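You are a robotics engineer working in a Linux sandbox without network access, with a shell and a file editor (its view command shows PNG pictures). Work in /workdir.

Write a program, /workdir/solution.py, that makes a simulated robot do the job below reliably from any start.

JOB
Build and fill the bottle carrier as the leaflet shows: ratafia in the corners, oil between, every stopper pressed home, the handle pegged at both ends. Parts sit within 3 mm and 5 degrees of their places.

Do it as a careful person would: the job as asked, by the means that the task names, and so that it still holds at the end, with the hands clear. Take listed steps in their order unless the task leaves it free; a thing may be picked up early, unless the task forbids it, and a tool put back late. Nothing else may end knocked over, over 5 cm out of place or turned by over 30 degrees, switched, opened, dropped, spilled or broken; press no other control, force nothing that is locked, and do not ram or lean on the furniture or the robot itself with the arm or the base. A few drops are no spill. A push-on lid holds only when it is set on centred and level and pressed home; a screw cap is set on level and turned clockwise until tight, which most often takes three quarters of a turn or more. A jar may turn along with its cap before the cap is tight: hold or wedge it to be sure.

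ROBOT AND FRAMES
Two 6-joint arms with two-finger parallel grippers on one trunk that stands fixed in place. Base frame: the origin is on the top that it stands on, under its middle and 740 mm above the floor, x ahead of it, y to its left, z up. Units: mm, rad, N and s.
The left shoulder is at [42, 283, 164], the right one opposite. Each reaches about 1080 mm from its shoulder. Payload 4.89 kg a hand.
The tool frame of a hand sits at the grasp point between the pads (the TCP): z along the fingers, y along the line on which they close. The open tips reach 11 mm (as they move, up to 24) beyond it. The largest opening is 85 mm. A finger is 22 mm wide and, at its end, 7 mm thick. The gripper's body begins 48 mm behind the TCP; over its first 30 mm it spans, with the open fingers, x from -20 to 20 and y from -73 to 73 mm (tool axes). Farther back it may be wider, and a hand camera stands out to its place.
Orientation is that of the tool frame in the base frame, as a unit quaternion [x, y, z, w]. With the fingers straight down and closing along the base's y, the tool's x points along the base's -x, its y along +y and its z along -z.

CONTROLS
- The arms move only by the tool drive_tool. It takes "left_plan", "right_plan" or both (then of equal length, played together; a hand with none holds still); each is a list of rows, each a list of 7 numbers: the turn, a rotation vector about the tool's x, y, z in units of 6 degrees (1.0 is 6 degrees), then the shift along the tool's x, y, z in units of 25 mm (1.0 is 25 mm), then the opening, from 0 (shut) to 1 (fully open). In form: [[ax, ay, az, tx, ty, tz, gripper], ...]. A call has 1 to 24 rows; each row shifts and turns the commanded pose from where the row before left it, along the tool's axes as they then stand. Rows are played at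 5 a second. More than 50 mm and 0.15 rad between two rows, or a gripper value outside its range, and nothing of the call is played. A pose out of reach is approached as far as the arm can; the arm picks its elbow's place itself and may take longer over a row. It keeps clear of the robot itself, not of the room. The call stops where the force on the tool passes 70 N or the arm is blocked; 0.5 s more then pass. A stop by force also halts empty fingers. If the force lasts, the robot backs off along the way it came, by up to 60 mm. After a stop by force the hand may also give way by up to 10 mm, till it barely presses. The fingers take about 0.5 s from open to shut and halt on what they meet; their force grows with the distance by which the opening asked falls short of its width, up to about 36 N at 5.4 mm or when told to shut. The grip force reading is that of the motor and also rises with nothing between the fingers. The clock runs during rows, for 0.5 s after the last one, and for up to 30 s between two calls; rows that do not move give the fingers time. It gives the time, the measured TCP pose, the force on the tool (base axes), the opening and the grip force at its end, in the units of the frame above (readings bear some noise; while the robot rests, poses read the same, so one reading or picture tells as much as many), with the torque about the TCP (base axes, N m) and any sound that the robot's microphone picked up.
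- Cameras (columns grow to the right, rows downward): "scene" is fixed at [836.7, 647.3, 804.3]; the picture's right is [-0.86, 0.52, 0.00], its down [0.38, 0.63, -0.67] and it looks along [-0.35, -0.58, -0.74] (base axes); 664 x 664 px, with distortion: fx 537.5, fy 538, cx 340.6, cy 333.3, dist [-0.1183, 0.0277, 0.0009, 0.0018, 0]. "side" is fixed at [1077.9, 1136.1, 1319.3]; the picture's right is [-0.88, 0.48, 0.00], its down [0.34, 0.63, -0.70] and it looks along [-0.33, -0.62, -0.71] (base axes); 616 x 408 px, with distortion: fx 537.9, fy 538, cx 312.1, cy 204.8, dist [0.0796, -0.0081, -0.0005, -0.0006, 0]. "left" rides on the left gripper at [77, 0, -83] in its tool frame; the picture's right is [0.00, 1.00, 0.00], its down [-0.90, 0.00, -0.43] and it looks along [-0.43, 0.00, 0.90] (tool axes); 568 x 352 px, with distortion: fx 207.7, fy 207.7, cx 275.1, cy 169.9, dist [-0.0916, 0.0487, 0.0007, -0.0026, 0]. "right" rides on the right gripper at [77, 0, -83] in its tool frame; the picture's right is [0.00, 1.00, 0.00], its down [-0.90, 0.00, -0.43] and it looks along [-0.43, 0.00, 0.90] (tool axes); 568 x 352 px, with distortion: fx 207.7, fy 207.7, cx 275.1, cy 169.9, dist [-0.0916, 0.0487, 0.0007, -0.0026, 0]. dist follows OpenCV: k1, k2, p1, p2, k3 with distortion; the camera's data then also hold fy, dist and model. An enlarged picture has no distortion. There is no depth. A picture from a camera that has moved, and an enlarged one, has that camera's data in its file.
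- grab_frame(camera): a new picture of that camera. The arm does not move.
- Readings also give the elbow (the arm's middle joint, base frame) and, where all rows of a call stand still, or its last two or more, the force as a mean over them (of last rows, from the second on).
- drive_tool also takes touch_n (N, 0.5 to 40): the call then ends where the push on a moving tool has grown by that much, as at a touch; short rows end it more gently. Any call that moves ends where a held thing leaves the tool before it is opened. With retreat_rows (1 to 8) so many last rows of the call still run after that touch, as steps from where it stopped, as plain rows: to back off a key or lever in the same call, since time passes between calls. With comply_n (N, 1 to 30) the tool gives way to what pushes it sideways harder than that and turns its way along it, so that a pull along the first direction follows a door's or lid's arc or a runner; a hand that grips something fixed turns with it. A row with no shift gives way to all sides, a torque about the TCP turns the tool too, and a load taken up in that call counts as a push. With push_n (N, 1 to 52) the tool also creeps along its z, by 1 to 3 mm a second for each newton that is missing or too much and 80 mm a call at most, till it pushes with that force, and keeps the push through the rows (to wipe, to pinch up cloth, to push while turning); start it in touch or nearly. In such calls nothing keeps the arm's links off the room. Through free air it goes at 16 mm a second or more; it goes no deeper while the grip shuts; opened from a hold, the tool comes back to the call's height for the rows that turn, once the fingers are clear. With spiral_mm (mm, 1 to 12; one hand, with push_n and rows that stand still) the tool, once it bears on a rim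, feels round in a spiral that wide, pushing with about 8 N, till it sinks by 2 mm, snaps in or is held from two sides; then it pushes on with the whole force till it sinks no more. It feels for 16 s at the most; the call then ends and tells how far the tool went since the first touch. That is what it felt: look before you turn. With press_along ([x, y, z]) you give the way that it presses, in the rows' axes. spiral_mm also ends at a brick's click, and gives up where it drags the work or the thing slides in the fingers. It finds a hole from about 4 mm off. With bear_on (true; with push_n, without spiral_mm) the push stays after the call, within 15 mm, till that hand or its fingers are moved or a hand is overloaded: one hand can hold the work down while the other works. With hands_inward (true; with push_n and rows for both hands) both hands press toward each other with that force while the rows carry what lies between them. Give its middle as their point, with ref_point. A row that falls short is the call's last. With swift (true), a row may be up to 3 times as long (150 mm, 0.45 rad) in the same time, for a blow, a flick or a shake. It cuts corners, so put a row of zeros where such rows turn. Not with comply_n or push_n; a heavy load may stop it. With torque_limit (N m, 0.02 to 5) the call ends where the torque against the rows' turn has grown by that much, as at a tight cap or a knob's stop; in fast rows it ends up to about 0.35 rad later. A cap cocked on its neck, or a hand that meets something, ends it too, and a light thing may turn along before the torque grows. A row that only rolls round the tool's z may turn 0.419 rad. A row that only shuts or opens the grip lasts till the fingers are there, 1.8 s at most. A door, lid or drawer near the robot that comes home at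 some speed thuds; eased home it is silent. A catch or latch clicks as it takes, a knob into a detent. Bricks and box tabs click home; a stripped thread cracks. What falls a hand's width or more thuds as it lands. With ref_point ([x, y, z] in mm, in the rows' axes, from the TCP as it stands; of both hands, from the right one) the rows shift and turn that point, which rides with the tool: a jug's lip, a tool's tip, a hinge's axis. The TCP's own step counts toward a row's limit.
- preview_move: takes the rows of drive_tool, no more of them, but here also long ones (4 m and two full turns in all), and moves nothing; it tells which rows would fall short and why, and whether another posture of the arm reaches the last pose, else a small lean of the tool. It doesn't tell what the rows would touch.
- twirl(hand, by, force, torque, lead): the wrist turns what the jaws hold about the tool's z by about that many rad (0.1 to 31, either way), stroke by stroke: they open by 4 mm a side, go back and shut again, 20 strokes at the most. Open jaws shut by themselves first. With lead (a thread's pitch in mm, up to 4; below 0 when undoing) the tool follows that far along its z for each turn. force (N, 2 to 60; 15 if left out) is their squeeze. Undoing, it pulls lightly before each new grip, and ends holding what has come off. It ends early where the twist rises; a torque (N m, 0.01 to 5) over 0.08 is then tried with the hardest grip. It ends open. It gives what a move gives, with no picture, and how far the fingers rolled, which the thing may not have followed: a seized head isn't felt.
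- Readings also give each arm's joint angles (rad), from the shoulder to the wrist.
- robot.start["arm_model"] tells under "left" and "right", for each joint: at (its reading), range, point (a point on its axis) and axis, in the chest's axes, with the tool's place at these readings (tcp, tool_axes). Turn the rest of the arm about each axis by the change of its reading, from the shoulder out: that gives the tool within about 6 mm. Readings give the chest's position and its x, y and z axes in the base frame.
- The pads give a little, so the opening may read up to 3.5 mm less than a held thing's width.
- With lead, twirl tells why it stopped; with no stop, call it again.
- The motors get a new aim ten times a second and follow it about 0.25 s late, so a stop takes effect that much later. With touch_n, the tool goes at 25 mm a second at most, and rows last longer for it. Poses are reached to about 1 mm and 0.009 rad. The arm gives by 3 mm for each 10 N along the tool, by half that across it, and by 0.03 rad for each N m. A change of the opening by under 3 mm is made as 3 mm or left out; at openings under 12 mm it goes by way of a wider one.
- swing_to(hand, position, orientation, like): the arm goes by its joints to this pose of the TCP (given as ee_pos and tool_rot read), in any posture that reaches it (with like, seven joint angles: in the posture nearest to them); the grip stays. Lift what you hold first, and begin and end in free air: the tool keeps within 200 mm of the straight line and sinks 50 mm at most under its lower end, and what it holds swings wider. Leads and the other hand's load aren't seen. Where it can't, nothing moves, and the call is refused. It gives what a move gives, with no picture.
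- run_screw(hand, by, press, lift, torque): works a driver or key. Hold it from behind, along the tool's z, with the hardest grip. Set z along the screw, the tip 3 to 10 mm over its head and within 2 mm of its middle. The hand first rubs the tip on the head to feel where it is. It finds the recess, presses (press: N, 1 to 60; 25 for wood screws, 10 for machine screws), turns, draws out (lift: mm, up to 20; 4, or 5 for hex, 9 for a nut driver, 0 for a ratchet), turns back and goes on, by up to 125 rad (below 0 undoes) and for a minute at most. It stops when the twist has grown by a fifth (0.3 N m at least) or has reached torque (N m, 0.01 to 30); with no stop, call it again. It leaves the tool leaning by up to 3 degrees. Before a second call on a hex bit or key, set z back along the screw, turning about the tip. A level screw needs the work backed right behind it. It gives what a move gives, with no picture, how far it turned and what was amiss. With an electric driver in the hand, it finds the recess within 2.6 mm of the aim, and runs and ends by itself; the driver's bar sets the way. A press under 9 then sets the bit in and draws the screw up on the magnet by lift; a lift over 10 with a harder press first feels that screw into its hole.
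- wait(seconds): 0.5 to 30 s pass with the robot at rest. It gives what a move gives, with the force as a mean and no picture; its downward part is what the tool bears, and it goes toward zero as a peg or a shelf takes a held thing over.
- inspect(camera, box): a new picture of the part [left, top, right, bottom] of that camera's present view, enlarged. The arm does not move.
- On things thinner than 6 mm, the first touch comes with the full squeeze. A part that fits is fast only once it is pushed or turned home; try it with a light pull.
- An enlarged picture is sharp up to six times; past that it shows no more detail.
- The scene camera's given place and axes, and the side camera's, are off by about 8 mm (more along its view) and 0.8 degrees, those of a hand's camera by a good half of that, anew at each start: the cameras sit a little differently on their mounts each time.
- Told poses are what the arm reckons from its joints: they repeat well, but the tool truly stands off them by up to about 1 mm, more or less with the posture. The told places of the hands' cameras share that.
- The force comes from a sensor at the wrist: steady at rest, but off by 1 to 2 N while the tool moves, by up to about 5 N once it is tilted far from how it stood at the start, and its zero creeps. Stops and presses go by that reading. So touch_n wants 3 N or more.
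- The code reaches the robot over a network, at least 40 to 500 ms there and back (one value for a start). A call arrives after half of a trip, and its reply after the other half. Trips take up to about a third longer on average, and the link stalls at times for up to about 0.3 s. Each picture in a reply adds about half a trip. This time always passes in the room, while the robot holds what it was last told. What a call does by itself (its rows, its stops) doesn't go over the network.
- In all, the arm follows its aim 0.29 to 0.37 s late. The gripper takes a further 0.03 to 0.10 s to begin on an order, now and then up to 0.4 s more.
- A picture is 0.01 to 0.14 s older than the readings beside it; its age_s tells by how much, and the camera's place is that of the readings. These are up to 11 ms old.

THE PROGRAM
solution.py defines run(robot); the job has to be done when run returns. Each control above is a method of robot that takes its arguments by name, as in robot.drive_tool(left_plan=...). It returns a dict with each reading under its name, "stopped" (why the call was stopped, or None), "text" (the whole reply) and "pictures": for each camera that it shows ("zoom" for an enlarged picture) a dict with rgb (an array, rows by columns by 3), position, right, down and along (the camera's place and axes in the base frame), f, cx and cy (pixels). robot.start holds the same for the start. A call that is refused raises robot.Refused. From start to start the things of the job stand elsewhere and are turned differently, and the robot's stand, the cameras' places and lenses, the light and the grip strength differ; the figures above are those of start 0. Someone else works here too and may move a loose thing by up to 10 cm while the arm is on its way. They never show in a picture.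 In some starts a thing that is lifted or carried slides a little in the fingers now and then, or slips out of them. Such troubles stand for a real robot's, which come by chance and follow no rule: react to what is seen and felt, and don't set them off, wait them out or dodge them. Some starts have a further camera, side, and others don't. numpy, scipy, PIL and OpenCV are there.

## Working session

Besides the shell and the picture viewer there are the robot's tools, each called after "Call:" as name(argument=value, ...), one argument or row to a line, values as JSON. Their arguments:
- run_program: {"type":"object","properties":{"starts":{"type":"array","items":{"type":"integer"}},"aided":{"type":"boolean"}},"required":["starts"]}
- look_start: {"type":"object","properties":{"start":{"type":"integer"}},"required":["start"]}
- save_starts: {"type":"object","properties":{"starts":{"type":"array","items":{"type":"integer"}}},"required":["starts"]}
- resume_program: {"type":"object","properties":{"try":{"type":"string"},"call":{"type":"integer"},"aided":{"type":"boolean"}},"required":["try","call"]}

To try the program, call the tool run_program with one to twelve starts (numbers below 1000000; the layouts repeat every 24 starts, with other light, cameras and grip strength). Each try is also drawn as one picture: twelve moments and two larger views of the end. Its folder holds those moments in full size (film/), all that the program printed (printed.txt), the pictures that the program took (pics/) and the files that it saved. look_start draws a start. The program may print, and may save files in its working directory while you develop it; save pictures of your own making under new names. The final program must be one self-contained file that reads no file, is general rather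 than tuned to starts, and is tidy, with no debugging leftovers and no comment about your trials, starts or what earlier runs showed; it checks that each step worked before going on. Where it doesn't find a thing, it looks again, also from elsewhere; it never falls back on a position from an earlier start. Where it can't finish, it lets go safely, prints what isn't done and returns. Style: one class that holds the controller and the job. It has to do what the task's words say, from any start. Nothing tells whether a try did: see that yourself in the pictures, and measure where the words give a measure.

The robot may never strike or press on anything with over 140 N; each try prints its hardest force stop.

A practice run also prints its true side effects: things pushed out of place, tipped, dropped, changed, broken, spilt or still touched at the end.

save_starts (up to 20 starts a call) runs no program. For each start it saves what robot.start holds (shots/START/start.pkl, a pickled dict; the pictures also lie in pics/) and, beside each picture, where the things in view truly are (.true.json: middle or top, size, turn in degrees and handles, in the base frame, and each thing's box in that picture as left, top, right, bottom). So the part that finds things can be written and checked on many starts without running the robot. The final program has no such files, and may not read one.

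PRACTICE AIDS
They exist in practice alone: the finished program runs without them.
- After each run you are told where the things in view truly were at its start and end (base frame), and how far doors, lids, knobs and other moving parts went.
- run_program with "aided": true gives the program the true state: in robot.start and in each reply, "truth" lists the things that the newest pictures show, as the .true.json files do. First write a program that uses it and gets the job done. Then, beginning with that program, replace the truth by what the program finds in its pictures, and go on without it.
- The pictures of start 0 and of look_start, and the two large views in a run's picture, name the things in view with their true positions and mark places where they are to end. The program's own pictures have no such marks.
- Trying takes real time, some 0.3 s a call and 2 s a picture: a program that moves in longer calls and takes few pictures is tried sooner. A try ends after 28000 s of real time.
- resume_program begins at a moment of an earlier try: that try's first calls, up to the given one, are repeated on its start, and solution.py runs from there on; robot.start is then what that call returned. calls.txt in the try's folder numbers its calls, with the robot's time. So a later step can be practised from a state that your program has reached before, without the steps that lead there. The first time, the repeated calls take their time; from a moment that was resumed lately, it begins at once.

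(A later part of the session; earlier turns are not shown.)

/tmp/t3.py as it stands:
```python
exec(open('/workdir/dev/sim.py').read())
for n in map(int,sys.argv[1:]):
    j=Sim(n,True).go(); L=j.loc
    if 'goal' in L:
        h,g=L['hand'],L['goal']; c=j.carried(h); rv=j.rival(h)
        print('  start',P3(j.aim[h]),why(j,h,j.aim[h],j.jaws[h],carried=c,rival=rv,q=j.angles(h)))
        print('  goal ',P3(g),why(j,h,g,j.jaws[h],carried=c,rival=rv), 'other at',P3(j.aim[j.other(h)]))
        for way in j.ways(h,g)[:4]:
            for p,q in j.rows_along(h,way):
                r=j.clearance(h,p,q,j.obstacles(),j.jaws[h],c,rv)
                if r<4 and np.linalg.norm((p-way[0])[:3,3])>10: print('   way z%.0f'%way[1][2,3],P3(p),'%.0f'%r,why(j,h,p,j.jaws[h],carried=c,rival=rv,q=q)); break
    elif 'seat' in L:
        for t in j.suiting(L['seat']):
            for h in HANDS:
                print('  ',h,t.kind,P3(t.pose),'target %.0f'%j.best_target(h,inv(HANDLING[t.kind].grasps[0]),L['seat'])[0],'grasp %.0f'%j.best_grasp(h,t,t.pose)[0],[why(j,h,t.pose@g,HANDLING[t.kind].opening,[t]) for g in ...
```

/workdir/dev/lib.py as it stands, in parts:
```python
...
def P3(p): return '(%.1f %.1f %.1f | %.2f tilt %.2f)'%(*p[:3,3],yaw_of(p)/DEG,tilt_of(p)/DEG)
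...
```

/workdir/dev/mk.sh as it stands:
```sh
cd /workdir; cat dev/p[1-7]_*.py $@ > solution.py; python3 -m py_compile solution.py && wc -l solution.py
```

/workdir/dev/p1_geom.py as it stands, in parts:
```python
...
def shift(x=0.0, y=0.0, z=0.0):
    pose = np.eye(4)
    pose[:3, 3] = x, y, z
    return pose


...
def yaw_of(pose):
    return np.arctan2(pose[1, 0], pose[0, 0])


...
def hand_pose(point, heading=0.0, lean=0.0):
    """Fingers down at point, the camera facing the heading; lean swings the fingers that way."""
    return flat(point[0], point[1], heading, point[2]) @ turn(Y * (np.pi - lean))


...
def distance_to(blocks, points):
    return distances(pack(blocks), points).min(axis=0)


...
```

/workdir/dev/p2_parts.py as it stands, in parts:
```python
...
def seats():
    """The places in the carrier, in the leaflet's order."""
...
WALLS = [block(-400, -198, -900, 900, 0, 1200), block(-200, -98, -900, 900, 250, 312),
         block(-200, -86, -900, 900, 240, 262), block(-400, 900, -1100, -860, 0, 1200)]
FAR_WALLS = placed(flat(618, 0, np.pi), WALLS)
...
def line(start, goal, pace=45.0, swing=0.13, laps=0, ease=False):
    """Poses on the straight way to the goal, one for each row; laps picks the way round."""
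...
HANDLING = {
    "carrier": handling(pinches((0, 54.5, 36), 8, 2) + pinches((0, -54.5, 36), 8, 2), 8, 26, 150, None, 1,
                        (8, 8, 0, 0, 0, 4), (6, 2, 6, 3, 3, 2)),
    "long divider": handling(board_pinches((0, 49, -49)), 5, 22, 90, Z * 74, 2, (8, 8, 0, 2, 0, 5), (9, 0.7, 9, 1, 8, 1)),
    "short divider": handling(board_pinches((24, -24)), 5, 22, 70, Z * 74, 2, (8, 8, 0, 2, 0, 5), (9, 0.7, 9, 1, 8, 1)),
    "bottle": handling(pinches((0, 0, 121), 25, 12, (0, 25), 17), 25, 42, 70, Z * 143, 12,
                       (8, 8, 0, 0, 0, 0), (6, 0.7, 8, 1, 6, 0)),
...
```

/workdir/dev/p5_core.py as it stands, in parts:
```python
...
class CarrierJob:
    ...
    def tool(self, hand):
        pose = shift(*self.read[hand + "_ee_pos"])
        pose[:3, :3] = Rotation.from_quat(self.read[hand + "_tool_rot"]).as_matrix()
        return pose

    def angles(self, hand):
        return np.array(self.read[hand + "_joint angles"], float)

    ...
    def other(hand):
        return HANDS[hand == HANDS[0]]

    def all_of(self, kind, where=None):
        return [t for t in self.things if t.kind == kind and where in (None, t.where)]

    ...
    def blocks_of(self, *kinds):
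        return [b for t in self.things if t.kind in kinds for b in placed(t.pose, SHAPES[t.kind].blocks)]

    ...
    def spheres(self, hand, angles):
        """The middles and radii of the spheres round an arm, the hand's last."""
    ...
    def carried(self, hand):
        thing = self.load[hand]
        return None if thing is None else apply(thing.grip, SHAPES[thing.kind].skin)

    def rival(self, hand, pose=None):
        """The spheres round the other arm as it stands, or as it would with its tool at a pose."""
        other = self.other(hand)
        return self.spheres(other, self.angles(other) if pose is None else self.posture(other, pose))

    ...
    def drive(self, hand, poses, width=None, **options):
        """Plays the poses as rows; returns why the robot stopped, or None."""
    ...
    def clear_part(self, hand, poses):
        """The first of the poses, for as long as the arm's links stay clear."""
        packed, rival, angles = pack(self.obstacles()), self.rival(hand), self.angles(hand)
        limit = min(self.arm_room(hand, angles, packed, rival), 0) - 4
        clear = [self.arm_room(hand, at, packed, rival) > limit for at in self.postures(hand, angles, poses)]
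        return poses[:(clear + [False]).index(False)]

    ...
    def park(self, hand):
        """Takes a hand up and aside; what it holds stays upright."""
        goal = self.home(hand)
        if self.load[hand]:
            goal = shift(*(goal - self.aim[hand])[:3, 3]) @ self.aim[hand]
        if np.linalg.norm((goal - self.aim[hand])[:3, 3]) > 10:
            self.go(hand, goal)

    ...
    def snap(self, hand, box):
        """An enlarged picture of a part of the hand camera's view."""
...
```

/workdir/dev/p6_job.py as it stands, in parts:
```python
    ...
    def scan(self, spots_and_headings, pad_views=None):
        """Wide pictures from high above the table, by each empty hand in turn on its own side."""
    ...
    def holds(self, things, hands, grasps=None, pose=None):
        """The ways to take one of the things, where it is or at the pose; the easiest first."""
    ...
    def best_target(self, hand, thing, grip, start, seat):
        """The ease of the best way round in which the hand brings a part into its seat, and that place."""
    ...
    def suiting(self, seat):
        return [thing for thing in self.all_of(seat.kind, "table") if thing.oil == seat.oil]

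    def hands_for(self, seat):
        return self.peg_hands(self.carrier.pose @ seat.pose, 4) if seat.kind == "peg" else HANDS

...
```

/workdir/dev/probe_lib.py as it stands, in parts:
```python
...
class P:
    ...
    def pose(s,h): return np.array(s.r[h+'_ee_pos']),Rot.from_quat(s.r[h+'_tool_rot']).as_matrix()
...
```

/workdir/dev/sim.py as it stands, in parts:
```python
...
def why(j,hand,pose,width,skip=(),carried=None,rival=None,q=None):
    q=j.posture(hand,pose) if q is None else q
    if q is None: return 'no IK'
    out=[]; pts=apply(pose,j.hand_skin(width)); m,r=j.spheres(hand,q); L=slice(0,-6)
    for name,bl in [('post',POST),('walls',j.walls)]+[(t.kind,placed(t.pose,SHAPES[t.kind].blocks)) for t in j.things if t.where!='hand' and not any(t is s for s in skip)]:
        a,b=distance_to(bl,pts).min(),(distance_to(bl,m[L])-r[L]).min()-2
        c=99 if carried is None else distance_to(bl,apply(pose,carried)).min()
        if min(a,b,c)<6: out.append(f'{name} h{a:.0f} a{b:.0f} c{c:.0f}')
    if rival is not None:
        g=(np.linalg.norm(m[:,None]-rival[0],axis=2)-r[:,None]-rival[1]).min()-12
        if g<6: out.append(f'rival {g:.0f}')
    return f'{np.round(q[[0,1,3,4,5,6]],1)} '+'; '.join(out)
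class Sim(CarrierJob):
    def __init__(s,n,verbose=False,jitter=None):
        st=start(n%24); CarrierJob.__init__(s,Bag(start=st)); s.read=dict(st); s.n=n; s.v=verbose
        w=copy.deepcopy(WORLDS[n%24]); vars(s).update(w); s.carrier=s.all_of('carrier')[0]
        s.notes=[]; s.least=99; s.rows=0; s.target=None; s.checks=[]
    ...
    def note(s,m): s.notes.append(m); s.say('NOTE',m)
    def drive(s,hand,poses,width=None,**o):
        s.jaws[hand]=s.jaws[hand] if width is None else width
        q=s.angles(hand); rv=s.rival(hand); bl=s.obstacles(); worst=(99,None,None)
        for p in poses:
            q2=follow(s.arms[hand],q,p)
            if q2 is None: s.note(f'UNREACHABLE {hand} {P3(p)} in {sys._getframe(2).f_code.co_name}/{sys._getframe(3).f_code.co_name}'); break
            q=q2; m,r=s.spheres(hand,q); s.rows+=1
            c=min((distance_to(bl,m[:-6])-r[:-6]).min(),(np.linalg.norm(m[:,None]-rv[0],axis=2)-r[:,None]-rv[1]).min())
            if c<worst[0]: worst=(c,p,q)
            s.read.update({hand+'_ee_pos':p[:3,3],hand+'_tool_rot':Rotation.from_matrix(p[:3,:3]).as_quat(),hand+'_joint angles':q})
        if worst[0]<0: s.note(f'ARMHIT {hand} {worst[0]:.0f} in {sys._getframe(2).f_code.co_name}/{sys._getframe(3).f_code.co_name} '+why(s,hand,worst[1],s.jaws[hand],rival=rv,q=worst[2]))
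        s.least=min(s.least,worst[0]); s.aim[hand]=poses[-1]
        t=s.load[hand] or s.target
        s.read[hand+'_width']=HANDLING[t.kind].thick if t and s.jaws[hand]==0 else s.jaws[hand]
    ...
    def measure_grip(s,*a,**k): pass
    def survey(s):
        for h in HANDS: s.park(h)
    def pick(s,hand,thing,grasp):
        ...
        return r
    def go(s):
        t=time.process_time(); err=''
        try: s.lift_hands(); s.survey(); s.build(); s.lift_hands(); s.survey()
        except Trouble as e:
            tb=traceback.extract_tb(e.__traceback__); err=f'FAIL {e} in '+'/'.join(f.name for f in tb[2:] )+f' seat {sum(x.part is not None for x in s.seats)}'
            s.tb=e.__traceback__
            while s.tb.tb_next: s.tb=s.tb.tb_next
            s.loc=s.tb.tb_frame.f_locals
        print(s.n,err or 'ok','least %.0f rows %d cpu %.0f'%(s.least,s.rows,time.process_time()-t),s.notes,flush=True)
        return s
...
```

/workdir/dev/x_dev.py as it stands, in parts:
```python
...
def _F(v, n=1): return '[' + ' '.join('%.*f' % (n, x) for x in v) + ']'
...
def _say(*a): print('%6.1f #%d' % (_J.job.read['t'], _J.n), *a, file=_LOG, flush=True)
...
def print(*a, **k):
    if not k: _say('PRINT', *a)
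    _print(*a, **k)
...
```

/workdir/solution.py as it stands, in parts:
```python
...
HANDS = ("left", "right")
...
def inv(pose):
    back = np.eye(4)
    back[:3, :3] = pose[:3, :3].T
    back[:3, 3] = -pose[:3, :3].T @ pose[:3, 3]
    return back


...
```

```bash
cd /workdir; sed -i 's/pinches((0, 0, 121), 25, 12, (0, 25), 17)/pinches((0, 0, 121), 25, 12, (0, 25, -25), 17)/' dev/p2_parts.py
python3 - <<'E'
s=open('/workdir/dev/sim.py').read()
s=s.replace("s.carrier=s.all_of('carrier')[0]","s.carrier=s.all_of('carrier')[0]; s.walls=WALLS if abs(yaw_of(s.all_of('leaflet')[0].pose))<np.pi/2 else FAR_WALLS; s.first=True")
s=s.replace("""        s.jaws[hand]=s.jaws[hand] if width is None else width
        q=s.angles""","""        if len(s.clear_part(hand,poses))<len(poses): s.note('GUARD')
        s.jaws[hand]=s.jaws[hand] if width is None else width
        q=s.angles""")
s=s.replace("""    def survey(s):
        for h in HANDS: s.park(h)""","""    def snap(s,*a): return Bag()
    def survey(s):
        if not s.first:
            for h in HANDS: s.park(h)
            return
        s.first=False
        v=s.scan([(440, 280, h) for h in (120, 0, -120)] + [(440, 130, h) for h in (-179, -60, 60)])
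        if len(v)<12: s.note('VIEWS %d'%len(v))""")
s=s.replace("-r[L]).min()-2","-r[L]).min()")
open('/workdir/dev/sim.py','w').write(s)
open('/tmp/t3.py','w').write('''exec(open('/workdir/dev/sim.py').read())
for n in map(int,sys.argv[1:]):
    j=Sim(n,True).go(); L=getattr(j,'loc',{})
    if 'goal' in L:
        h,g=L['hand'],L['goal']; c=j.carried(h); rv=j.rival(h)
        print('  start',P3(j.aim[h]),why(j,h,j.aim[h],j.jaws[h],carried=c,rival=rv,q=j.angles(h)))
        print('  goal ',P3(g),why(j,h,g,j.jaws[h],carried=c,rival=rv), 'other at',P3(j.aim[j.other(h)]))
    elif 'seat' in L:
        for t in j.suiting(L['seat']):
            for h in HANDS:
                H=j.holds([t],[h]); G=HANDLING[t.kind].grasps
                print('  ',h,t.kind,P3(t.pose),'holds',len(H),'targets',[round(j.best_target(h,t,inv(x.grasp),shift(z=35)@t.pose@x.grasp,L['seat'])[0],0) for x in H[:4]],[why(j,h,t.pose@g,HANDLING[t.kind].opening,[t]) for g in G[::max(1,len(G)//4)]])
''')
E
export OMP_NUM_THREADS=1 OPENBLAS_NUM_THREADS=1; time python3 dev/sim.py v 3 2>&1 | tail -30
```

```text
    result = (True, func(*args, **kwds))
                    ~~~~^^^^^^^^^^^^^^^
    return list(map(*args))
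  File "/workdir/dev/sim.py", line 79, in _one
    def _one(n): Sim(n,'v' in sys.argv).go()
                 ~~~~~~~~~~~~~~~~~~~~~~~~~^^
  File "/workdir/dev/sim.py", line 71, in go
    try: s.lift_hands(); s.survey(); s.build(); s.lift_hands(); s.survey()
                         ~~~~~~~~^^
  File "/workdir/dev/sim.py", line 56, in survey
    v=s.scan([(440, 280, h) for h in (120, 0, -120)] + [(440, 130, h) for h in (-179, -60, 60)])
  File "p5", line 372, in scan
  File "p5", line 293, in park
TypeError: Sim.go() takes 1 positional argument but 3 were given
"""

The above exception was the direct cause of the following exception:

Traceback (most recent call last):
  File "/workdir/dev/sim.py", line 84, in <module>
    with mp.Pool(2) as p: p.map(_one,ns,1)
                          ~~~~~^^^^^^^^^^^
TypeError: Sim.go() takes 1 positional argument but 3 were given
real	0m0.531s
user	0m0.477s
sys	0m0.060s
```

```bash
cd /workdir; sed -i 's/def go(s):/def play(s):/; s/in sys.argv).go()/in sys.argv).play()/' dev/sim.py; sed -i 's/True).go()/True).play()/' /tmp/t3.py
export OMP_NUM_THREADS=1 OPENBLAS_NUM_THREADS=1; time python3 dev/sim.py v 3 2>&1 | tail -30
```

```text
    PICK right long divider (364.6 -184.1 12.0 | 82.66 tilt 0.00) heading 83 lean 0 cpu 3
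    PICK right short divider (409.3 -189.6 12.0 | 82.62 tilt 0.00) heading 83 lean 0 cpu 7
    PICK right short divider (453.9 -195.6 12.0 | 82.80 tilt 0.00) heading -97 lean 15 cpu 13
    PICK left bottle (480.4 348.3 0.0 | 0.00 tilt 0.00) heading -0 lean 0 cpu 17
    PICK right bottle (519.3 -200.0 0.0 | 0.00 tilt 0.00) heading -0 lean 0 cpu 20
    PICK left bottle (610.8 245.6 0.0 | 0.00 tilt 0.00) heading -0 lean 0 cpu 24
    PICK right bottle (532.0 -289.9 0.0 | 0.00 tilt 0.00) heading -0 lean 0 cpu 28
    PICK left bottle (497.3 220.7 0.0 | 0.00 tilt 0.00) heading -0 lean 0 cpu 31
    PICK right bottle (583.9 -93.2 0.0 | 0.00 tilt 0.00) heading 30 lean 0 cpu 33
    PICK left cork (347.1 296.5 6.0 | 0.00 tilt 0.00) heading 23 lean 0 cpu 39
    PICK left cork (392.3 283.8 6.0 | 0.00 tilt 0.00) heading -67 lean 0 cpu 44
    PICK left cork (380.8 237.2 6.0 | 0.00 tilt 0.00) heading 23 lean 0 cpu 47
    PICK left cork (333.9 249.6 6.0 | 0.00 tilt 0.00) heading 45 lean 0 cpu 50
    PICK left cork (321.4 204.5 6.0 | 0.00 tilt 0.00) heading -23 lean 0 cpu 54
    PICK left cork (368.0 190.4 6.0 | 0.00 tilt 0.00) heading -45 lean 0 cpu 56
    PICK left handle (464.0 474.7 12.0 | 178.48 tilt 0.00) heading -2 lean 0 cpu 57
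    PICK left peg (614.3 34.9 9.0 | 89.28 tilt 0.00) heading 89 lean 24 cpu 61
    PICK left peg (559.4 101.5 9.0 | 94.18 tilt 0.00) heading 94 lean 24 cpu 64
3 ok least 12 rows 2606 cpu 66 []
real	1m6.120s
user	1m6.025s
sys	0m0.092s
```

```bash
cd /workdir; export OMP_NUM_THREADS=1 OPENBLAS_NUM_THREADS=1; (timeout 1500 python3 dev/sim.py > /tmp/sim_all.txt 2>&1 &) ; sleep 570; cat /tmp/sim_all.txt
```

```text
1 FAIL there is no room to work at the carrier's ends in make_room seat 0 least 7 rows 247 cpu 13 []
0 FAIL no clear way for the right hand in fill/pick/pick/travel seat 4 least -3 rows 791 cpu 17 ['moved carrier 45mm 0deg', 'GUARD', 'ARMHIT right -3 in move/put_bottle [0.6 0.2 1.7 1.9 1.6 0.2] rival -15', 'GUARD']
2 FAIL there is no room to work at the carrier's ends in make_room seat 0 least 23 rows 246 cpu 14 []
3 ok least 12 rows 2606 cpu 64 []
4 ok least 8 rows 2584 cpu 66 ['moved carrier 0mm 15deg']
5 FAIL no clear way for the left hand in fill/put_peg/travel seat 17 least 17 rows 2364 cpu 47 []
6 FAIL no peg was found within reach in fill/bring_to_hand seat 17 least 9 rows 2298 cpu 46 []
7 FAIL no cork was found within reach in fill/bring_to_hand seat 14 least 4 rows 2006 cpu 56 []
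8 ok least 1 rows 2471 cpu 51 ['moved peg 0mm -60deg']
9 ok least 5 rows 2584 cpu 53 []
10 ok least 13 rows 2616 cpu 56 ['moved peg 0mm -60deg']
11 ok least 9 rows 2557 cpu 56 []
12 ok least 6 rows 2577 cpu 59 ['moved peg 0mm 30deg']
13 ok least 6 rows 2534 cpu 58 []
14 FAIL no peg was found within reach in fill/bring_to_hand seat 17 least 8 rows 2352 cpu 47 []
16 FAIL no cork was found within reach in fill/bring_to_hand seat 13 least 9 rows 1800 cpu 40 []
15 FAIL no peg can be taken in fill seat 16 least 14 rows 2504 cpu 51 ['moved peg 20mm 90deg', 'moved peg 0mm 0deg', 'moved peg 0mm 0deg', 'moved peg 0mm 0deg']
18 FAIL there is no room to work at the carrier's ends in make_room seat 0 least 22 rows 247 cpu 12 []
19 FAIL there is no room to work at the carrier's ends in make_room seat 0 least 26 rows 247 cpu 11 []
17 FAIL no cork was found within reach in fill/bring_to_hand seat 12 least 7 rows 1885 cpu 52 ['moved carrier 72mm -30deg']
21 FAIL no long divider was found within reach in fill/bring_to_hand seat 0 least 35 rows 246 cpu 1 []
20 FAIL no handle was found within reach in fill/bring_to_hand seat 15 least 13 rows 2171 cpu 38 ['moved carrier 20mm 0deg']
22 FAIL no peg was found within reach in fill/bring_to_hand seat 17 least 6 rows 2468 cpu 55 ['moved peg 0mm 30deg']
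23 ok least 2 rows 2553 cpu 53 ['moved peg 0mm -30deg']
```

```bash
cd /workdir; export OMP_NUM_THREADS=1 OPENBLAS_NUM_THREADS=1; cat > /tmp/t4.py <<'E'
exec(open('/workdir/dev/sim.py').read())
import multiprocessing as mp
def f(n):
    j=Sim(n).play(); L=getattr(j,'loc',{}); out=[]
    pr=lambda *a: out.append(' '.join(map(str,a)))
    pr('==',n,'leaflet',P3(j.all_of('leaflet')[0].pose),'carrier',P3(j.carrier.pose))
    if 'goal' in L:
        h,g=L['hand'],L['goal']; c=j.carried(h); rv=j.rival(h)
        pr('  start',P3(j.aim[h]),why(j,h,j.aim[h],j.jaws[h],carried=c,rival=rv,q=j.angles(h)))
        pr('  goal ',P3(g),why(j,h,g,j.jaws[h],carried=c,rival=rv), 'other at',P3(j.aim[j.other(h)]))
    elif 'will_do' in L:
        for seat in j.seats[-2:]:
            place=j.carrier.pose@seat.pose; g=HANDLING['peg'].grasps[0]
            for h in HANDS: pr('  peg',h,P3(place),[why(j,h,place@shift(-b,0,u)@g,30,[t for t in j.things if t.kind not in('leaflet','rack','tray','stand')]) for b,u in ((0,0),(36,0),(60,150))])
        for h in HANDS: pr('  holds',h,len(j.holds([j.carrier],[h])),[why(j,h,j.carrier.pose@g,26,[j.carrier]) for g in HANDLING['carrier'].grasps])
    elif 'seat' in L:
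        for t in j.suiting(L['seat']):
            for h in HANDS:
                H=j.holds([t],[h]); G=HANDLING[t.kind].grasps
                pr('  ',h,t.kind,P3(t.pose),'holds',len(H),'targets',[round(j.best_target(h,t,inv(x.grasp),shift(z=35)@t.pose@x.grasp,L['seat'])[0],0) for x in H[:3]],[why(j,h,shift(z=z)@t.pose@g,HANDLING[t.kind].opening,[t]) for g in G[:1] for z in (0,HANDLING[t.kind].hover)])
        if L['seat'].kind=='peg':
            place=j.carrier.pose@L['seat'].pose; g=HANDLING['peg'].grasps[0]
            for h in j.hands_for(L['seat']): pr('  peg',h,P3(place),[why(j,h,place@shift(-b,0,u)@g,26,[t]) for b,u in ((0,0),(36,0),(60,150))])
    print('\n'.join(out),flush=True)
cv2.setNumThreads(1)
with mp.Pool(2) as p: p.map(f,list(map(int,sys.argv[1:])),1)
E
python3 /tmp/t4.py 0 1 2 18 19 21 5 6 7 14 16 17 20 22 2>&1 | sed 's/\.[0-9]\([ )]\)/\1/g; s/ tilt 0.00//g' | grep -v FAIL
```

```text
== 1 leaflet (278 -110 0 | -3.10) carrier (415 -69 0 | 5.72)
  peg left (523 -58 36 | -174.28) ['[ 0  0  1  1  1 -2.6] ', '[ 0  0  1  1  1 -2.6] ', '[ 0  0  0  1  1 -2.6] ']
  peg right (523 -58 36 | -174.28) ['[ 0  0  1  1  1 -2.9] leaflet h236 a-19 c99', '[ 0  0  1  1  1 -2.9] leaflet h272 a-30 c99', '[ 0  0  1  1  1 -2.9] leaflet h347 a-24 c99']
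  peg left (307 -80 36 | 5.72) ['[1 0 2 2 2.  1.1] walls h262 a-14 c99; leaflet h-32 a-42 c99', '[1 0 2 2 2.  1.2] walls h230 a-21 c99; leaflet h-29 a-39 c99', '[1 0 1 2 2.  1.2] walls h179 a-32 c99; leaflet h-2 a44 c99']
  peg right (307 -80 36 | 5.72) ['[0 0 2 3.  1 0.6] walls h262 a-2 c99; leaflet h-32 a-47 c99', '[0 0 2 2 1 0.7] walls h230 a-12 c99; leaflet h-29 a-47 c99', '[ 0 -0  2  2  1  0.8] walls h179 a-41 c99; leaflet h-2 a44 c99']
  holds left 2 ['[0 0 1 2 1 0.8] ', '[ 0  0  1  2  1 -2.3] bottle h-10 a45 c99', '[0 0 1 2 1 0.9] bottle h-10 a45 c99', '[ 0  0  1  2  1 -2.4] ']
  holds right 2 ['[0 0 2.  2 1 0.5] ', '[ 0  0  2  2  1 -2.8] bottle h-10 a45 c99', '[0 0 2 2 1 0.3] bottle h-10 a45 c99', '[ 0  0  2.   2  1 -2.6] ']
== 0 leaflet (278 88 0 | 6.84) carrier (476 -9 0 | 80.04)
  start (450 -4 204 | -159.96) [0 0 1 1 1 0.2] rival -11
  goal  (495 334 197 | -120.00 tilt 25.00) [ 0  0  1  2  1 -0.2] rival -90 other at (435 100 282 | 105.00 tilt 30.00)
== 2 leaflet (271 -98 0 | 6.08) carrier (447 -91 0 | 39.41)
  peg left (531 -22 36 | -140.59) ['[ 0  0  1  2.   1 -2.1] ', '[ 0  0  1  1  1 -2.2] ', '[ 0  0  1  1  1 -2.2] ']
  peg right (531 -22 36 | -140.59) ['[0 0 1 1 1 3. ] leaflet h252 a-1 c99', '[0 0 1 1 1 3. ] leaflet h282 a-13 c99', '[0 0 0 1 1 3. ] leaflet h354 a-10 c99']
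  peg left (363 -160 36 | 39.41) ['[1 0 1 2 2.  1.8] walls h336 a-4 c99', '[1 0 1 2 2.  1.8] walls h310 a-9 c99; leaflet h-3 a30 c99', '[1 0 1 1 2.  1.8] walls h272 a-17 c99']
  peg right (363 -160 36 | 39.41) ['[ 0 -0.   2  3  1 -0.4] leaflet h11 a-27 c99', '[ 0 -0  2  3.   1 -0.5] leaflet h-3 a-42 c99', '[ 0 -0  2  2  1 -0.6] walls h272 a-111 c99']
  holds left 4 ['[0 0 1 2 1 1.4] ', '[ 0  0  1  2  1 -1.7] ', '[0 0 1 2 1 1.4] ', '[ 0  0  1  2  1 -1.8] ']
  holds right 4 ['[ 0  0  2  2  1 -0.1] ', '[0 0 2 2 1 2.8] ', '[ 0  0  2  2  1 -0.4] ', '[0 0 2 2 1 3. ] ']
== 18 leaflet (301 -70 0 | 3.96) carrier (446 -127 0 | 87.44)
  peg left (451 -18 36 | -92.56) ['[ 0  0  2  2  1 -1.2] ', '[ 0  0  2  2  1 -1.2] ', '[ 0  0.   2.   2  1 -1.3] ']
  peg right (451 -18 36 | -92.56) ['[0 0 1 1 1 2.4] ', '[0 0 1 1 1 2.4] ', '[0 0 1 1 1 2.4] ']
  peg left (441 -236 36 | 87.44) ['[1.  1.  0 1 1 2.5] ', '[1.  1 0 1 1 2.6] leaflet h98 a-16 c99', 'no IK']
  peg right (441 -236 36 | 87.44) ['[-0  0.   2  2  1 -1.7] ', '[-0  0.   2  2  1 -1.8] ', '[-0 -0  2  1  1 -1.9] leaflet h174 a1 c99']
  holds left 4 ['[0 0 1 2 1 2.3] ', '[ 0  0  1  2  1 -0.9] ', '[0 0 1 2 1 2.2] ', '[ 0  0  1  2  1 -0.8] ']
  holds right 4 ['[ 0  0  2  2  1 -1.1] ', '[0 0 2.  2 1 1.9] ', '[ 0  0  2.   2  1 -1.2] ', '[0 0 2 2 1 2. ] ']
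== 21 leaflet (306 65 0 | 3.25) carrier (469 -46 0 | 85.13)
   left long divider (261 -259 12 | 100.29) holds 0 targets [] ['[1 0 1 2 1 2.8] walls h287 a-8 c99', '[1 0 1 1 1 2.8] walls h278 a-12 c99']
   right long divider (261 -259 12 | 100.29) holds 0 targets [] ['[ 0 -0  2  2  1 -1.6] walls h287 a-20 c99', '[ 0 -0  2  1  1 -1.6] walls h278 a-80 c99']
== 19 leaflet (295 -110 0 | 1.41) carrier (431 -102 0 | 64.21)
  peg left (478 -4 36 | -115.79) ['[ 0  0  1  2  1 -1.7] ', '[ 0  0  1  2  1 -1.7] ', '[ 0  0  1  1  1 -1.8] ']
  peg right (478 -4 36 | -115.79) ['[0 0 1 1 1 2.7] ', '[0 0 1 1 1 2.7] ', '[0 0 1.  1 1 2.7] ']
  peg left (383 -199 36 | 64.21) ['[1.  0 1 1 1 2.2] walls h391 a5 c99', '[1 0 1 1 1 2.2] walls h376 a3 c99', '[1 0 0 1 1 2.3] walls h351 a-1 c99']
  peg right (383 -199 36 | 64.21) ['[-0 -0  2  2  1 -1.1] ', '[-0 -0  2  2  1 -1.3] leaflet h32 a4 c99', '[-0 -0  2  1  1 -1.4] walls h351 a-56 c99; leaflet h98 a-8 c99']
  holds left 4 ['[0 0 1 2 1 1.9] ', '[ 0  0  1  2  1 -1.3] ', '[0 0 1 2 1 1.8] ', '[ 0  0  1  2  1 -1.3] ']
  holds right 4 ['[ 0  0  2  2  1 -0.6] ', '[0 0 2 2 1 2.4] ', '[ 0  0  2  2  1 -0.8] ', '[0 0 2 2 1 2.5] ']
== 5 leaflet (292 -51 0 | 7.21) carrier (465 -29 0 | 92.09)
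  start (632 -85 63 | 13.01 tilt 24.00) [ 0  0  0  1  1 -2.5] 
  goal  (472 -211 205 | -87.91 tilt 24.00) [0 1.  0 1 1 2.5] rival -9 other at (459 -280 520 | 180.00)
== 6 leaflet (275 -52 0 | 6.28) carrier (472 -53 0 | 86.55)
   left peg (568 -1 9 | -79.12) holds 0 targets [] ['[ 0  0  1  2  1 -1. ] carrier h-4 a66 c99; handle h1 a28 c99; bottle h-16 a37 c99', '[ 0  0  1  2  1 -1. ] handle h1 a35 c99; cork h-4 a61 c99; bottle h-5 a72 c99']
   right peg (568 -1 9 | -79.12) holds 0 targets [] ['[0 0 1 2.  1 2.1] carrier h-4 a66 c99; handle h1 a28 c99; bottle h-16 a37 c99', '[0 0 1 1 1 2.1] handle h1 a35 c99; cork h-4 a61 c99; bottle h-5 a72 c99']
  peg right (466 -162 36 | 86.55) ['[ 0.   0  2  2  1 -1.5] carrier h3 a106 c99', '[-0  0  2  2  1 -1.6] ', '[-0 -0  2  1  1 -1.6] ']
== 7 leaflet (273 -100 0 | 0.01) carrier (419 1 0 | 88.46)
   left cork (299 256 6 | 0.00) holds 0 targets [] ['[ 0 -0  2  2  1  0.1] tray h5 a126 c99; tray h5 a128 c99', '[ 0 -0  2  2  1  0.1] walls h288 a-8 c99']
   right cork (299 256 6 | 0.00) holds 0 targets [] ['[1.  0 1 2 1 1. ] walls h296 a-1 c99; tray h5 a126 c99; tray h5 a128 c99', '[1.  0 1 2.  1 1. ] walls h288 a-4 c99']
== 14 leaflet (304 -20 0 | 0.27) carrier (464 -21 0 | 85.92)
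   left peg (569 -39 9 | -79.35) holds 0 targets [] ['[ 0  0  1  2  1 -0.9] carrier h-4 a60 c99; short divider h2 a68 c99; cork h9 a5 c99; cork h-2 a28 c99; bottle h-2 a11 c99; bottle h-12 a33 c99', '[ 0  0  1  2  1 -0.9] cork h-6 a58 c99; bottle h0 a69 c99']
   right peg (569 -39 9 | -79.35) holds 0 targets [] ['[0 0 1 2.  2.  2. ] carrier h-4 a60 c99; short divider h2 a68 c99; cork h9 a5 c99; cork h-2 a28 c99; bottle h-2 a11 c99; bottle h-12 a32 c99', '[0 0 1 1 2.  2. ] cork h-6 a58 c99; bottle h0 a69 c99']
  peg left (457 -129 36 | 85.92) ['[0 0 1 1 1 2.4] carrier h3 a106 c99', '[0 0 1 1 1 2.4] ', '[0 0 0 1 1 2.5] ']
  peg right (457 -129 36 | 85.92) ['[ 0  0  2  2  1 -1.4] carrier h3 a106 c99', '[ 0.   0  2  2  1 -1.5] ', '[-0.  -0  2  2.   1 -1.5] ']
== 16 leaflet (294 -51 0 | -1.20) carrier (445 62 0 | 92.88)
   left cork (308 321 6 | 0.00) holds 0 targets [] ['[-0 -0  2  2  1 -0.1] cork h3 a115 c99; tray h5 a126 c99; tray h5 a128 c99', '[-0 -0  2  2.   1 -0.1] walls h297 a-24 c99']
   right cork (308 321 6 | 0.00) holds 0 targets [] ['[1 0 1 2.  1 1.1] walls h304 a2 c99; cork h3 a115 c99; tray h5 a126 c99; tray h5 a128 c99', '[1 0 1 1 1 1.1] walls h297 a-1 c99']
   left cork (306 273 6 | 0.00) holds 0 targets [] ['[ 0.  -0  2  2  1  0. ] cork h3 a115 c99; tray h5 a128 c99; tray h5 a128 c99; tray h5 a126 c99', '[ 0 -0  2  2  1  0.1] walls h295 a-4 c99']
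   right cork (306 273 6 | 0.00) holds 0 targets [] ['[1.  0 1 2 1 1. ] walls h302 a0 c99; cork h3 a115 c99; tray h5 a128 c99; tray h5 a128 c99; tray h5 a126 c99', '[1.  0 1 1 1 1. ] walls h295 a-3 c99']
== 17 leaflet (266 -74 0 | 0.49) carrier (440 22 0 | 72.06)
   left cork (267 212 6 | 0.00) holds 0 targets [] ['[ 0 -0  2  2  1  0.3] cork h2 a115 c99; tray h5 a126 c99; tray h5 a127 c99', '[ 0 -0  2  2  1  0.3] walls h256 a-24 c99']
   right cork (267 212 6 | 0.00) holds 0 targets [] ['[1 0 1 2 1 1.1] walls h264 a-6 c99; cork h2 a115 c99; tray h5 a126 c99; tray h5 a127 c99', '[1 0 1 2.  1 1.1] walls h256 a-9 c99']
   left cork (314 297 6 | 0.00) holds 0 targets [] ['[-0.  -0  2  2  1 -0. ] cork h2 a115 c99; tray h5 a126 c99; tray h5 a127 c99', '[-0.  -0  2  2  1 -0. ] walls h302 a-3 c99; handle h1 a58 c99']
   right cork (314 297 6 | 0.00) holds 0 targets [] ['[1 0 1 2.  1 1.1] walls h309 a2 c99; cork h2 a115 c99; tray h5 a126 c99; tray h5 a127 c99', '[1 0 1 1 1 1.1] walls h302 a-1 c99; handle h1 a58 c99']
   left cork (290 255 6 | 0.00) holds 0 targets [] ['[ 0 -0  2  2  1  0.1] cork h2 a115 c99; cork h2 a115 c99; tray h5 a127 c99; tray h5 a127 c99; tray h5 a126 c99', '[ 0 -0  2  2  1  0.1] walls h278 a-20 c99']
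   right cork (290 255 6 | 0.00) holds 0 targets [] ['[1 0 1 2 1 1.1] walls h286 a-2 c99; cork h2 a115 c99; cork h2 a115 c99; tray h5 a127 c99; tray h5 a127 c99; tray h5 a126 c99', '[1 0 1 2.  1 1.1] walls h278 a-6 c99']
== 20 leaflet (284 58 0 | 2.53) carrier (450 -19 0 | 70.72)
   left handle (505 374 12 | 159.79) holds 0 targets [] ['[-0 -0  2  2.   1  2.6] leaflet h278 a-12 c99', '[-0 -0  1  1  1  2.6] leaflet h321 a-7 c99']
   right handle (505 374 12 | 159.79) holds 0 targets [] ['no IK', 'no IK']
== 22 leaflet (306 64 0 | -3.49) carrier (428 -45 0 | 91.58)
   left peg (528 -75 9 | -118.96) holds 0 targets [] ['[ 0  0  1  2  1 -1.6] carrier h1 a82 c99; bottle h4 a60 c99', '[ 0  0  1  2  1 -1.6] ']
   right peg (528 -75 9 | -118.96) holds 0 targets [] ['[0 0 1 1 1 2.6] carrier h1 a82 c99; bottle h4 a60 c99', '[0 0 1 1 1 2.6] ']
  peg left (431 -154 36 | 91.58) ['[0 0 1 1 1 2.5] carrier h3 a106 c99', '[0 0 1.  1 1 2.6] ', '[0 0 0 1 1 2.6] ']
  peg right (431 -154 36 | 91.58) ['[ 0  0  2  2  1 -1.5] carrier h3 a106 c99', '[-0.   0  2  2  1 -1.6] ', '[-0 -0  2  1  1 -1.7] ']
```

```bash
cd /workdir; cat > /tmp/x_probe.py <<'E'

def _work(j):
    j.survey()
    leaf = j.blocks_of('leaflet')
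    def probe(name, hand, a, b):
        j.park(j.other(hand))
        A, B = hand_pose(a), hand_pose(b)
        if not j.go(hand, A): return print(name, 'no way')
        real = j.clear_part; j.clear_part = lambda h, p: p
        def rooms():
            m, r = j.spheres(hand, j.angles(hand)); m, r = m[:-6], r[:-6]
            out = []
            for nm, bl in (('leaf', leaf), ('wall', j.walls[:1]), ('ledge', j.walls[1:2]), ('lip', j.walls[2:3])):
                d = distance_to(bl, m) - r; out.append((d.min(), nm, d.argmin()))
            return out
        poses = line(j.aim[hand], shift(*(B - A)[:3, 3]) @ j.aim[hand], 3); k = 0; e0 = None
        while k < len(poses):
            c = min(rooms())[0]
            n = 1 if c < 6 else 2 if c < 12 else 5
            st = j.drive(hand, poses[k:k + n] + poses[k:k + n][-1:]); k += n
            e = (j.tool(hand) - j.aim[hand])[:3, 3]; e0 = e if e0 is None else e0
            _say(name, _F(e), 'room %.1f %s %d' % min(rooms()), st)
            if st or np.linalg.norm(e - e0) > 1.6 or c < -32: break
            e0 = 0.8 * e0 + 0.2 * e
        print(name, _F(j.tool(hand)[:3, 3], 0), 'q', _F(j.angles(hand)[:2], 2), 'err', _F(e), ' '.join('%.0f %s %d;' % r for r in rooms() if r[0] < 15), st, 'END' if k >= len(poses) else '')
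        j.drive(hand, line(j.aim[hand], A, 15, ease=True)); j.clear_part = real
        j.park(hand)
    probe('wall', 'right', (380, -280, 260), (280, -300, 300))
    probe('ledge.6', 'right', (440, 10, 330), (290, -130, 380))
    probe('ledge.9', 'right', (480, 230, 330), (300, 30, 350))
    probe('leafA', 'left', (480, 330, 260), (680, 350, 240))
    probe('leafB', 'left', (540, 200, 260), (760, 180, 200))
    probe('leafC', 'left', (400, 360, 330), (340, 600, 330))
CarrierJob.work = _work
E
sh dev/mk.sh dev/x_dev.py /tmp/x_probe.py
```

```text
1754 solution.py
```

Call:
run_program(
  starts=[20],
)

```text
start 20: the program crashed; ended at 325 s after 181 calls; force stops 0; side effects: none; picture: runs/027_start20/film.png
truly, at the start (base frame, mm): wooden bottle carrier middle [432.0, -19.0, 29.0], turned 71.0 degrees; long divider middle [380.0, -231.0, 37.0], turned 97.0 degrees; short divider middle [470.0, -220.0, 37.0], turned 97.0 degrees; short divider middle [425.0, -226.0, 37.0], turned 97.0 degrees; small ratafia bottle middle [577.0, -134.0, 63.0], turned 72.0 degrees; small oil bottle middle [605.0, -227.0, 63.0], turned 63.0 degrees; small ratafia bottle middle [443.0, -341.0, 63.0], turned 112.0 degrees; small ratafia bottle middle [491.0, 147.0, 63.0], turned 41.0 degrees; small oil bottle middle [486.0, 225.0, 63.0], turned 11.0 degrees; small ratafia bottle middle [573.0, 199.0, 63.0], turned 135.0 degrees; carrier handle middle [506.0, 377.0, 100.0], turned 160.0 degrees; handle peg middle [547.0, -44.0, 9.0], turned 84.0 degrees; handle peg middle [639.0, 23.0, 9.0], turned 78.0 degrees; cork stopper middle [420.0, 144.0, 21.0], turned 92.0 degrees; cork stopper middle [418.0, 192.0, 21.0], turned 92.0 degrees; cork stopper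 middle [416.0, 240.0, 21.0], turned 92.0 degrees
truly, at the end (base frame, mm): wooden bottle carrier middle [432.0, -19.0, 29.0], turned 71.0 degrees; long divider middle [380.0, -231.0, 37.0], turned 97.0 degrees; short divider middle [470.0, -220.0, 37.0], turned 97.0 degrees; short divider middle [425.0, -226.0, 37.0], turned 97.0 degrees; small ratafia bottle middle [577.0, -134.0, 63.0], turned 72.0 degrees; small oil bottle middle [605.0, -227.0, 63.0], turned 63.0 degrees; small ratafia bottle middle [443.0, -341.0, 63.0], turned 112.0 degrees; small ratafia bottle middle [491.0, 147.0, 63.0], turned 41.0 degrees; small oil bottle middle [486.0, 225.0, 63.0], turned 11.0 degrees; small ratafia bottle middle [573.0, 199.0, 63.0], turned 135.0 degrees; carrier handle middle [506.0, 377.0, 100.0], turned 160.0 degrees; handle peg middle [547.0, -44.0, 9.0], turned 84.0 degrees; handle peg middle [639.0, 23.0, 9.0], turned 78.0 degrees; cork stopper middle [420.0, 144.0, 21.0], turned 92.0 degrees; cork stopper middle [418.0, 192.0, 21.0], turned 92.0 degrees; cork stopper middle [416.0, 240.0, 21.0], turned 92.0 degrees
wall [341 -290 279] q [-0.02 -0.52] err [0.0 0.0 0.0] -15 wall 34; 10 ledge 20; stopped in row 2 (right hand): the arm was blocked (forearm on something outside); the commanded pose is now the measured one 
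ledge.6 [291 -133 380] q [0.52 -0.35] err [0.9 -3.0 0.1] -6 wall 29; -15 ledge 19; -12 lip 17; None END
ledge.9 no way
leafA [676 351 239] q [-0.11 0.30] err [-3.5 0.8 -0.9] -26 leaf 17; None END
leafB [629 192 235] q [0.16 0.28] err [2.7 0.2 -1.1] -1 leaf 17; None 
leafC no way
Traceback (most recent call last):
  File "solution.py", line 1720, in run
    _pk.dump(dict(checks=_J.checks, fits=_J.fits, views=_J.views, things=j.things, mount=j.mount, table=j.table, job={k: v for k, v in vars(j).items() if k not in ('robot', 'skins', 'lift_hands', 'survey', 'work')}), open('dev.pkl', 'wb'))
    ~~~~~~~~^^^^^^^^^^^^^^^^^^^^^^^^^^^^^^^^^^^^^^^^^^^^^^^^^^^^^^^^^^^^^^^^^^^^^^^^^^^^^^^^^^^^^^^^^^^^^^^^^^^^^^^^^^^^^^^^^^^^^^^^^^^^^^^^^^^^^^^^^^^^^^^^^^^^^^^^^^^^^^^^^^^^^^^^^^^^^^^^^^^^^^^^^^^^^^^^^^^^^^^^^^^^^^^^^^^^^^^^^^^^^^^^^^^
_pickle.PicklingError: Can't pickle <class '<run_path>.CarrierJob'>: import of module '<run_path>' failed
```

```bash
cd /workdir; grep -E " (wall|ledge.6|leafA|leafB) " runs/027_start20/log.txt | cut -c1-100 | awk '{printf "%s %s %s %s %s | %s %s %s\n",$2,$3,$4,$5,$6,$8,$9,$10}' | column -c 200; cat runs/027_start20/printed.txt | tail -5 | cut -c1-300; ls runs/027_start20
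```

```text
  File "solution.py", line 1720, in run
    _pk.dump(dict(checks=_J.checks, fits=_J.fits, views=_J.views, things=j.things, mount=j.mount, table=j.table, job={k: v for k, v in vars(j).items() if k not in ('robot', 'skins', 'lift_hands', 'survey', 'work')}), open('dev.pkl', 'wb'))
    ~~~~~~~~^^^^^^^^^^^^^^^^^^^^^^^^^^^^^^^^^^^^^^^^^^^^^^^^^^^^^^^^^^^^^^^^^^^^^^^^^^^^^^^^^^^^^^^^^^^^^^^^^^^^^^^^^^^^^^^^^^^^^^^^^^^^^^^^^^^^^^^^^^^^^^^^^^^^^^^^^^^^^^^^^^^^^^^^^^^^^^^^^^^^^^^^^^^^^^^^^^^^^^^^^^^^^^^^^^^^^^^^^^^^^^^^^^^
_pickle.PicklingError: Can't pickle <class '<run_path>.CarrierJob'>: import of module '<run_path>' failed
calls.txt
dev.pkl
film
film.png
log.txt
pics
printed.txt
solution.pybash: column: command not found
```

```bash
cd /workdir; for n in wall ledge.6 leafA leafB; do echo "== $n"; grep -E "[0-9] $n " runs/027_start20/log.txt | cut -c1-100 | awk '{printf "%s %s %s |%s;  ",$4,$5,$6,$8}' ; echo; done
```

```text
== wall
[0.6 0.2 -0.8] |12.8;  [0.2 0.4 0.1] |-2.3;  [0.7 0.1 0.0] |-4.7;  [0.5 0.4 0.1] |-8.0;  [-0.0 0.4 -0.1] |-11.7;  [0.7 0.1 -0.1] |-14.3;  [0.6 0.5 -0.4] |-16.9;  [0.8 0.5 0.1] |-20.1;  [0.5 1.3 0.2] |-23.4;  [0.3 0.1 0.2] |-26.7;  [1.5 0.6 -1.2] |-27.7;  [0.0 0.0 0.0] |-14.9;  wall [341 -290 |q;  ledge.6 [291 -133 |q;  
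== ledge.6
[0.3 -0.7 -0.2] |19.5;  [0.0 -0.6 -0.5] |17.6;  [-0.1 -0.5 -0.0] |15.6;  [0.6 -0.9 -0.1] |14.0;  [0.5 -1.5 -0.3] |11.7;  [0.5 -1.3 0.1] |11.2;  [-0.1 -1.1 -0.2] |10.2;  [0.6 -0.8 -0.5] |9.6;  [0.7 -1.1 0.2] |8.6;  [0.2 -0.9 -0.1] |7.5;  [0.2 -1.1 -0.3] |6.4;  [0.5 -1.5 0.2] |5.5;  [0.1 -1.6 -0.6] |4.8;  [0.6 -1.4 -0.3] |4.4;  [0.7 -1.2 -0.1] |3.8;  [0.7 -1.6 0.1] |3.3;  [0.7 -1.8 -0.0] |2.7;  [-0.2 -1.3 -0.5] |2.0;  [0.1 -1.5 -0.4] |1.5;  [0.5 -1.2 -0.3] |1.1;  [0.4 -1.5 0.0] |0.3;  [0.3 -1.6 -0.8] |-0.2;  [0.4 -1.8 -0.4] |-0.6;  [0.3 -1.9 -0.1] |-1.2;  [0.9 -1.6 0.2] |-1.5;  [0.9 -1.9 -0.4] |-2.2;  [0.8 -2.0 -0.3] |-2.6;  [0.6 -1.5 -0.2] |-3.3;  [0.5 -1.6 0.3] |-3.9;  [0.4 -2.0 -0.6] |-4.6;  [0.9 -1.7 -0.4] |-4.9;  [0.6 -2.1 0.1] |-5.4;  [0.8 -2.5 -0.9] |-5.9;  [0.7 -2.5 -0.7] |-6.5;  [0.1 -1.7 -0.4] |-7.4;  [0.3 -1.9 0.1] |-8.4;  [0.2 -2.1 0.2] |-9.2;  [0.9 -1.8 -0.4] |-10.1;  [0.8 -1.8 -0.3] |-10.8;  [0.7 -2.2 -0.1] |-11.8;  [0.7 -2.3 -0.5] |-12.7;  [0.7 -2.4 -0.4] |-13.4;  [1.1 -2.4 -0.3] |-14.3;  [0.9 -3.0 0.1] |-15.3;  
== leafA
[-0.5 0.2 0.0] |6.1;  [-0.7 0.1 0.6] |5.3;  [-1.0 -0.2 -0.0] |4.7;  [-0.8 -0.6 0.2] |4.2;  [-0.4 0.1 0.1] |3.5;  [-0.5 -0.5 0.3] |3.1;  [-1.3 0.2 -0.1] |2.4;  [-1.4 -0.2 -0.1] |1.9;  [-1.1 -0.5 0.4] |1.5;  [-0.7 0.1 0.1] |0.7;  [-1.5 0.4 0.4] |0.3;  [-1.5 0.2 -0.3] |-0.3;  [-1.5 -0.2 -0.1] |-0.9;  [-1.0 0.2 0.0] |-1.5;  [-1.0 -0.2 0.4] |-1.8;  [-1.6 -0.3 0.1] |-2.3;  [-1.0 0.3 -0.3] |-3.1;  [-1.0 -0.0 0.0] |-3.5;  [-1.3 -0.1 -0.6] |-4.0;  [-1.8 0.3 -0.0] |-4.5;  [-1.7 -0.0 0.3] |-5.0;  [-2.0 -0.1 -0.7] |-5.4;  [-1.2 0.5 -0.3] |-6.2;  [-1.4 0.0 0.2] |-6.7;  [-2.2 0.4 -0.5] |-7.0;  [-1.7 0.1 -0.4] |-7.7;  [-1.4 0.2 -0.1] |-8.2;  [-1.7 0.0 0.1] |-8.5;  [-1.2 0.5 -0.3] |-9.1;  [-1.5 0.1 -0.1] |-9.6;  [-2.3 0.5 0.0] |-10.0;  [-2.2 0.3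 -0.7] |-10.6;  [-2.4 -0.0 -0.4] |-10.8;  [-1.8 0.6 0.3] |-11.5;  [-2.0 0.1 -0.7] |-12.0;  [-2.5 0.4 -0.4] |-12.3;  [-2.7 0.2 0.2] |-12.8;  [-1.8 0.9 -0.4] |-13.3;  [-2.0 0.3 -0.1] |-13.7;  [-2.2 0.2 -0.8] |-14.1;  [-2.6 0.8 -0.3] |-14.6;  [-2.8 0.4 -0.2] |-15.1;  [-2.5 0.3 -0.8] |-15.7;  [-2.5 0.0 -0.5] |-16.2;  [-2.3 0.3 -0.5] |-16.8;  [-2.6 0.1 -0.1] |-17.4;  [-2.9 0.2 -0.7] |-17.9;  [-2.9 0.0 -0.3] |-18.4;  [-2.9 1.0 -1.0] |-19.0;  [-2.8 0.9 -0.6] |-19.4;  [-2.8 0.6 -0.3] |-19.9;  [-3.0 0.5 0.1] |-20.4;  [-2.8 0.8 -0.8] |-21.0;  [-2.8 0.6 -0.8] |-21.5;  [-2.8 0.3 -0.2] |-21.8;  [-3.3 0.9 -0.6] |-22.3;  [-3.4 0.5 -0.5] |-22.8;  [-3.0 0.8 -0.5] |-23.3;  [-2.8 0.4 -0.1] |-23.7;  [-3.0 0.3 -0.8] |-24.1;  [-2.8 0.6 -0.4] |-24.5;  [-3.2 0.4 -0.3] |-24.9;  [-4.0 1.0 -1.1] |-25.2;  [-3.8 0.7 -0.6] |-25.6;  [-3.5 0.5 -0.2] |-26.0;  [-3.5 0.8 -0.9] |-26.4;  
== leafB
[0.6 0.1 -0.2] |20.1;  [0.5 -0.1 -0.3] |15.9;  [0.7 0.0 -0.2] |11.9;  [0.9 -0.6 -0.7] |10.3;  [0.9 -0.1 -0.2] |8.5;  [0.8 -1.0 -0.6] |7.1;  [1.1 -0.5 -0.9] |5.3;  [1.3 -0.9 -0.9] |4.4;  [1.3 -0.6 -0.8] |3.5;  [1.7 -0.9 -0.6] |2.6;  [1.5 -0.7 -0.9] |1.8;  [1.6 -0.6 -0.7] |1.1;  [1.7 -0.7 -0.7] |0.2;  [2.7 0.2 -1.1] |-1.0;  
```

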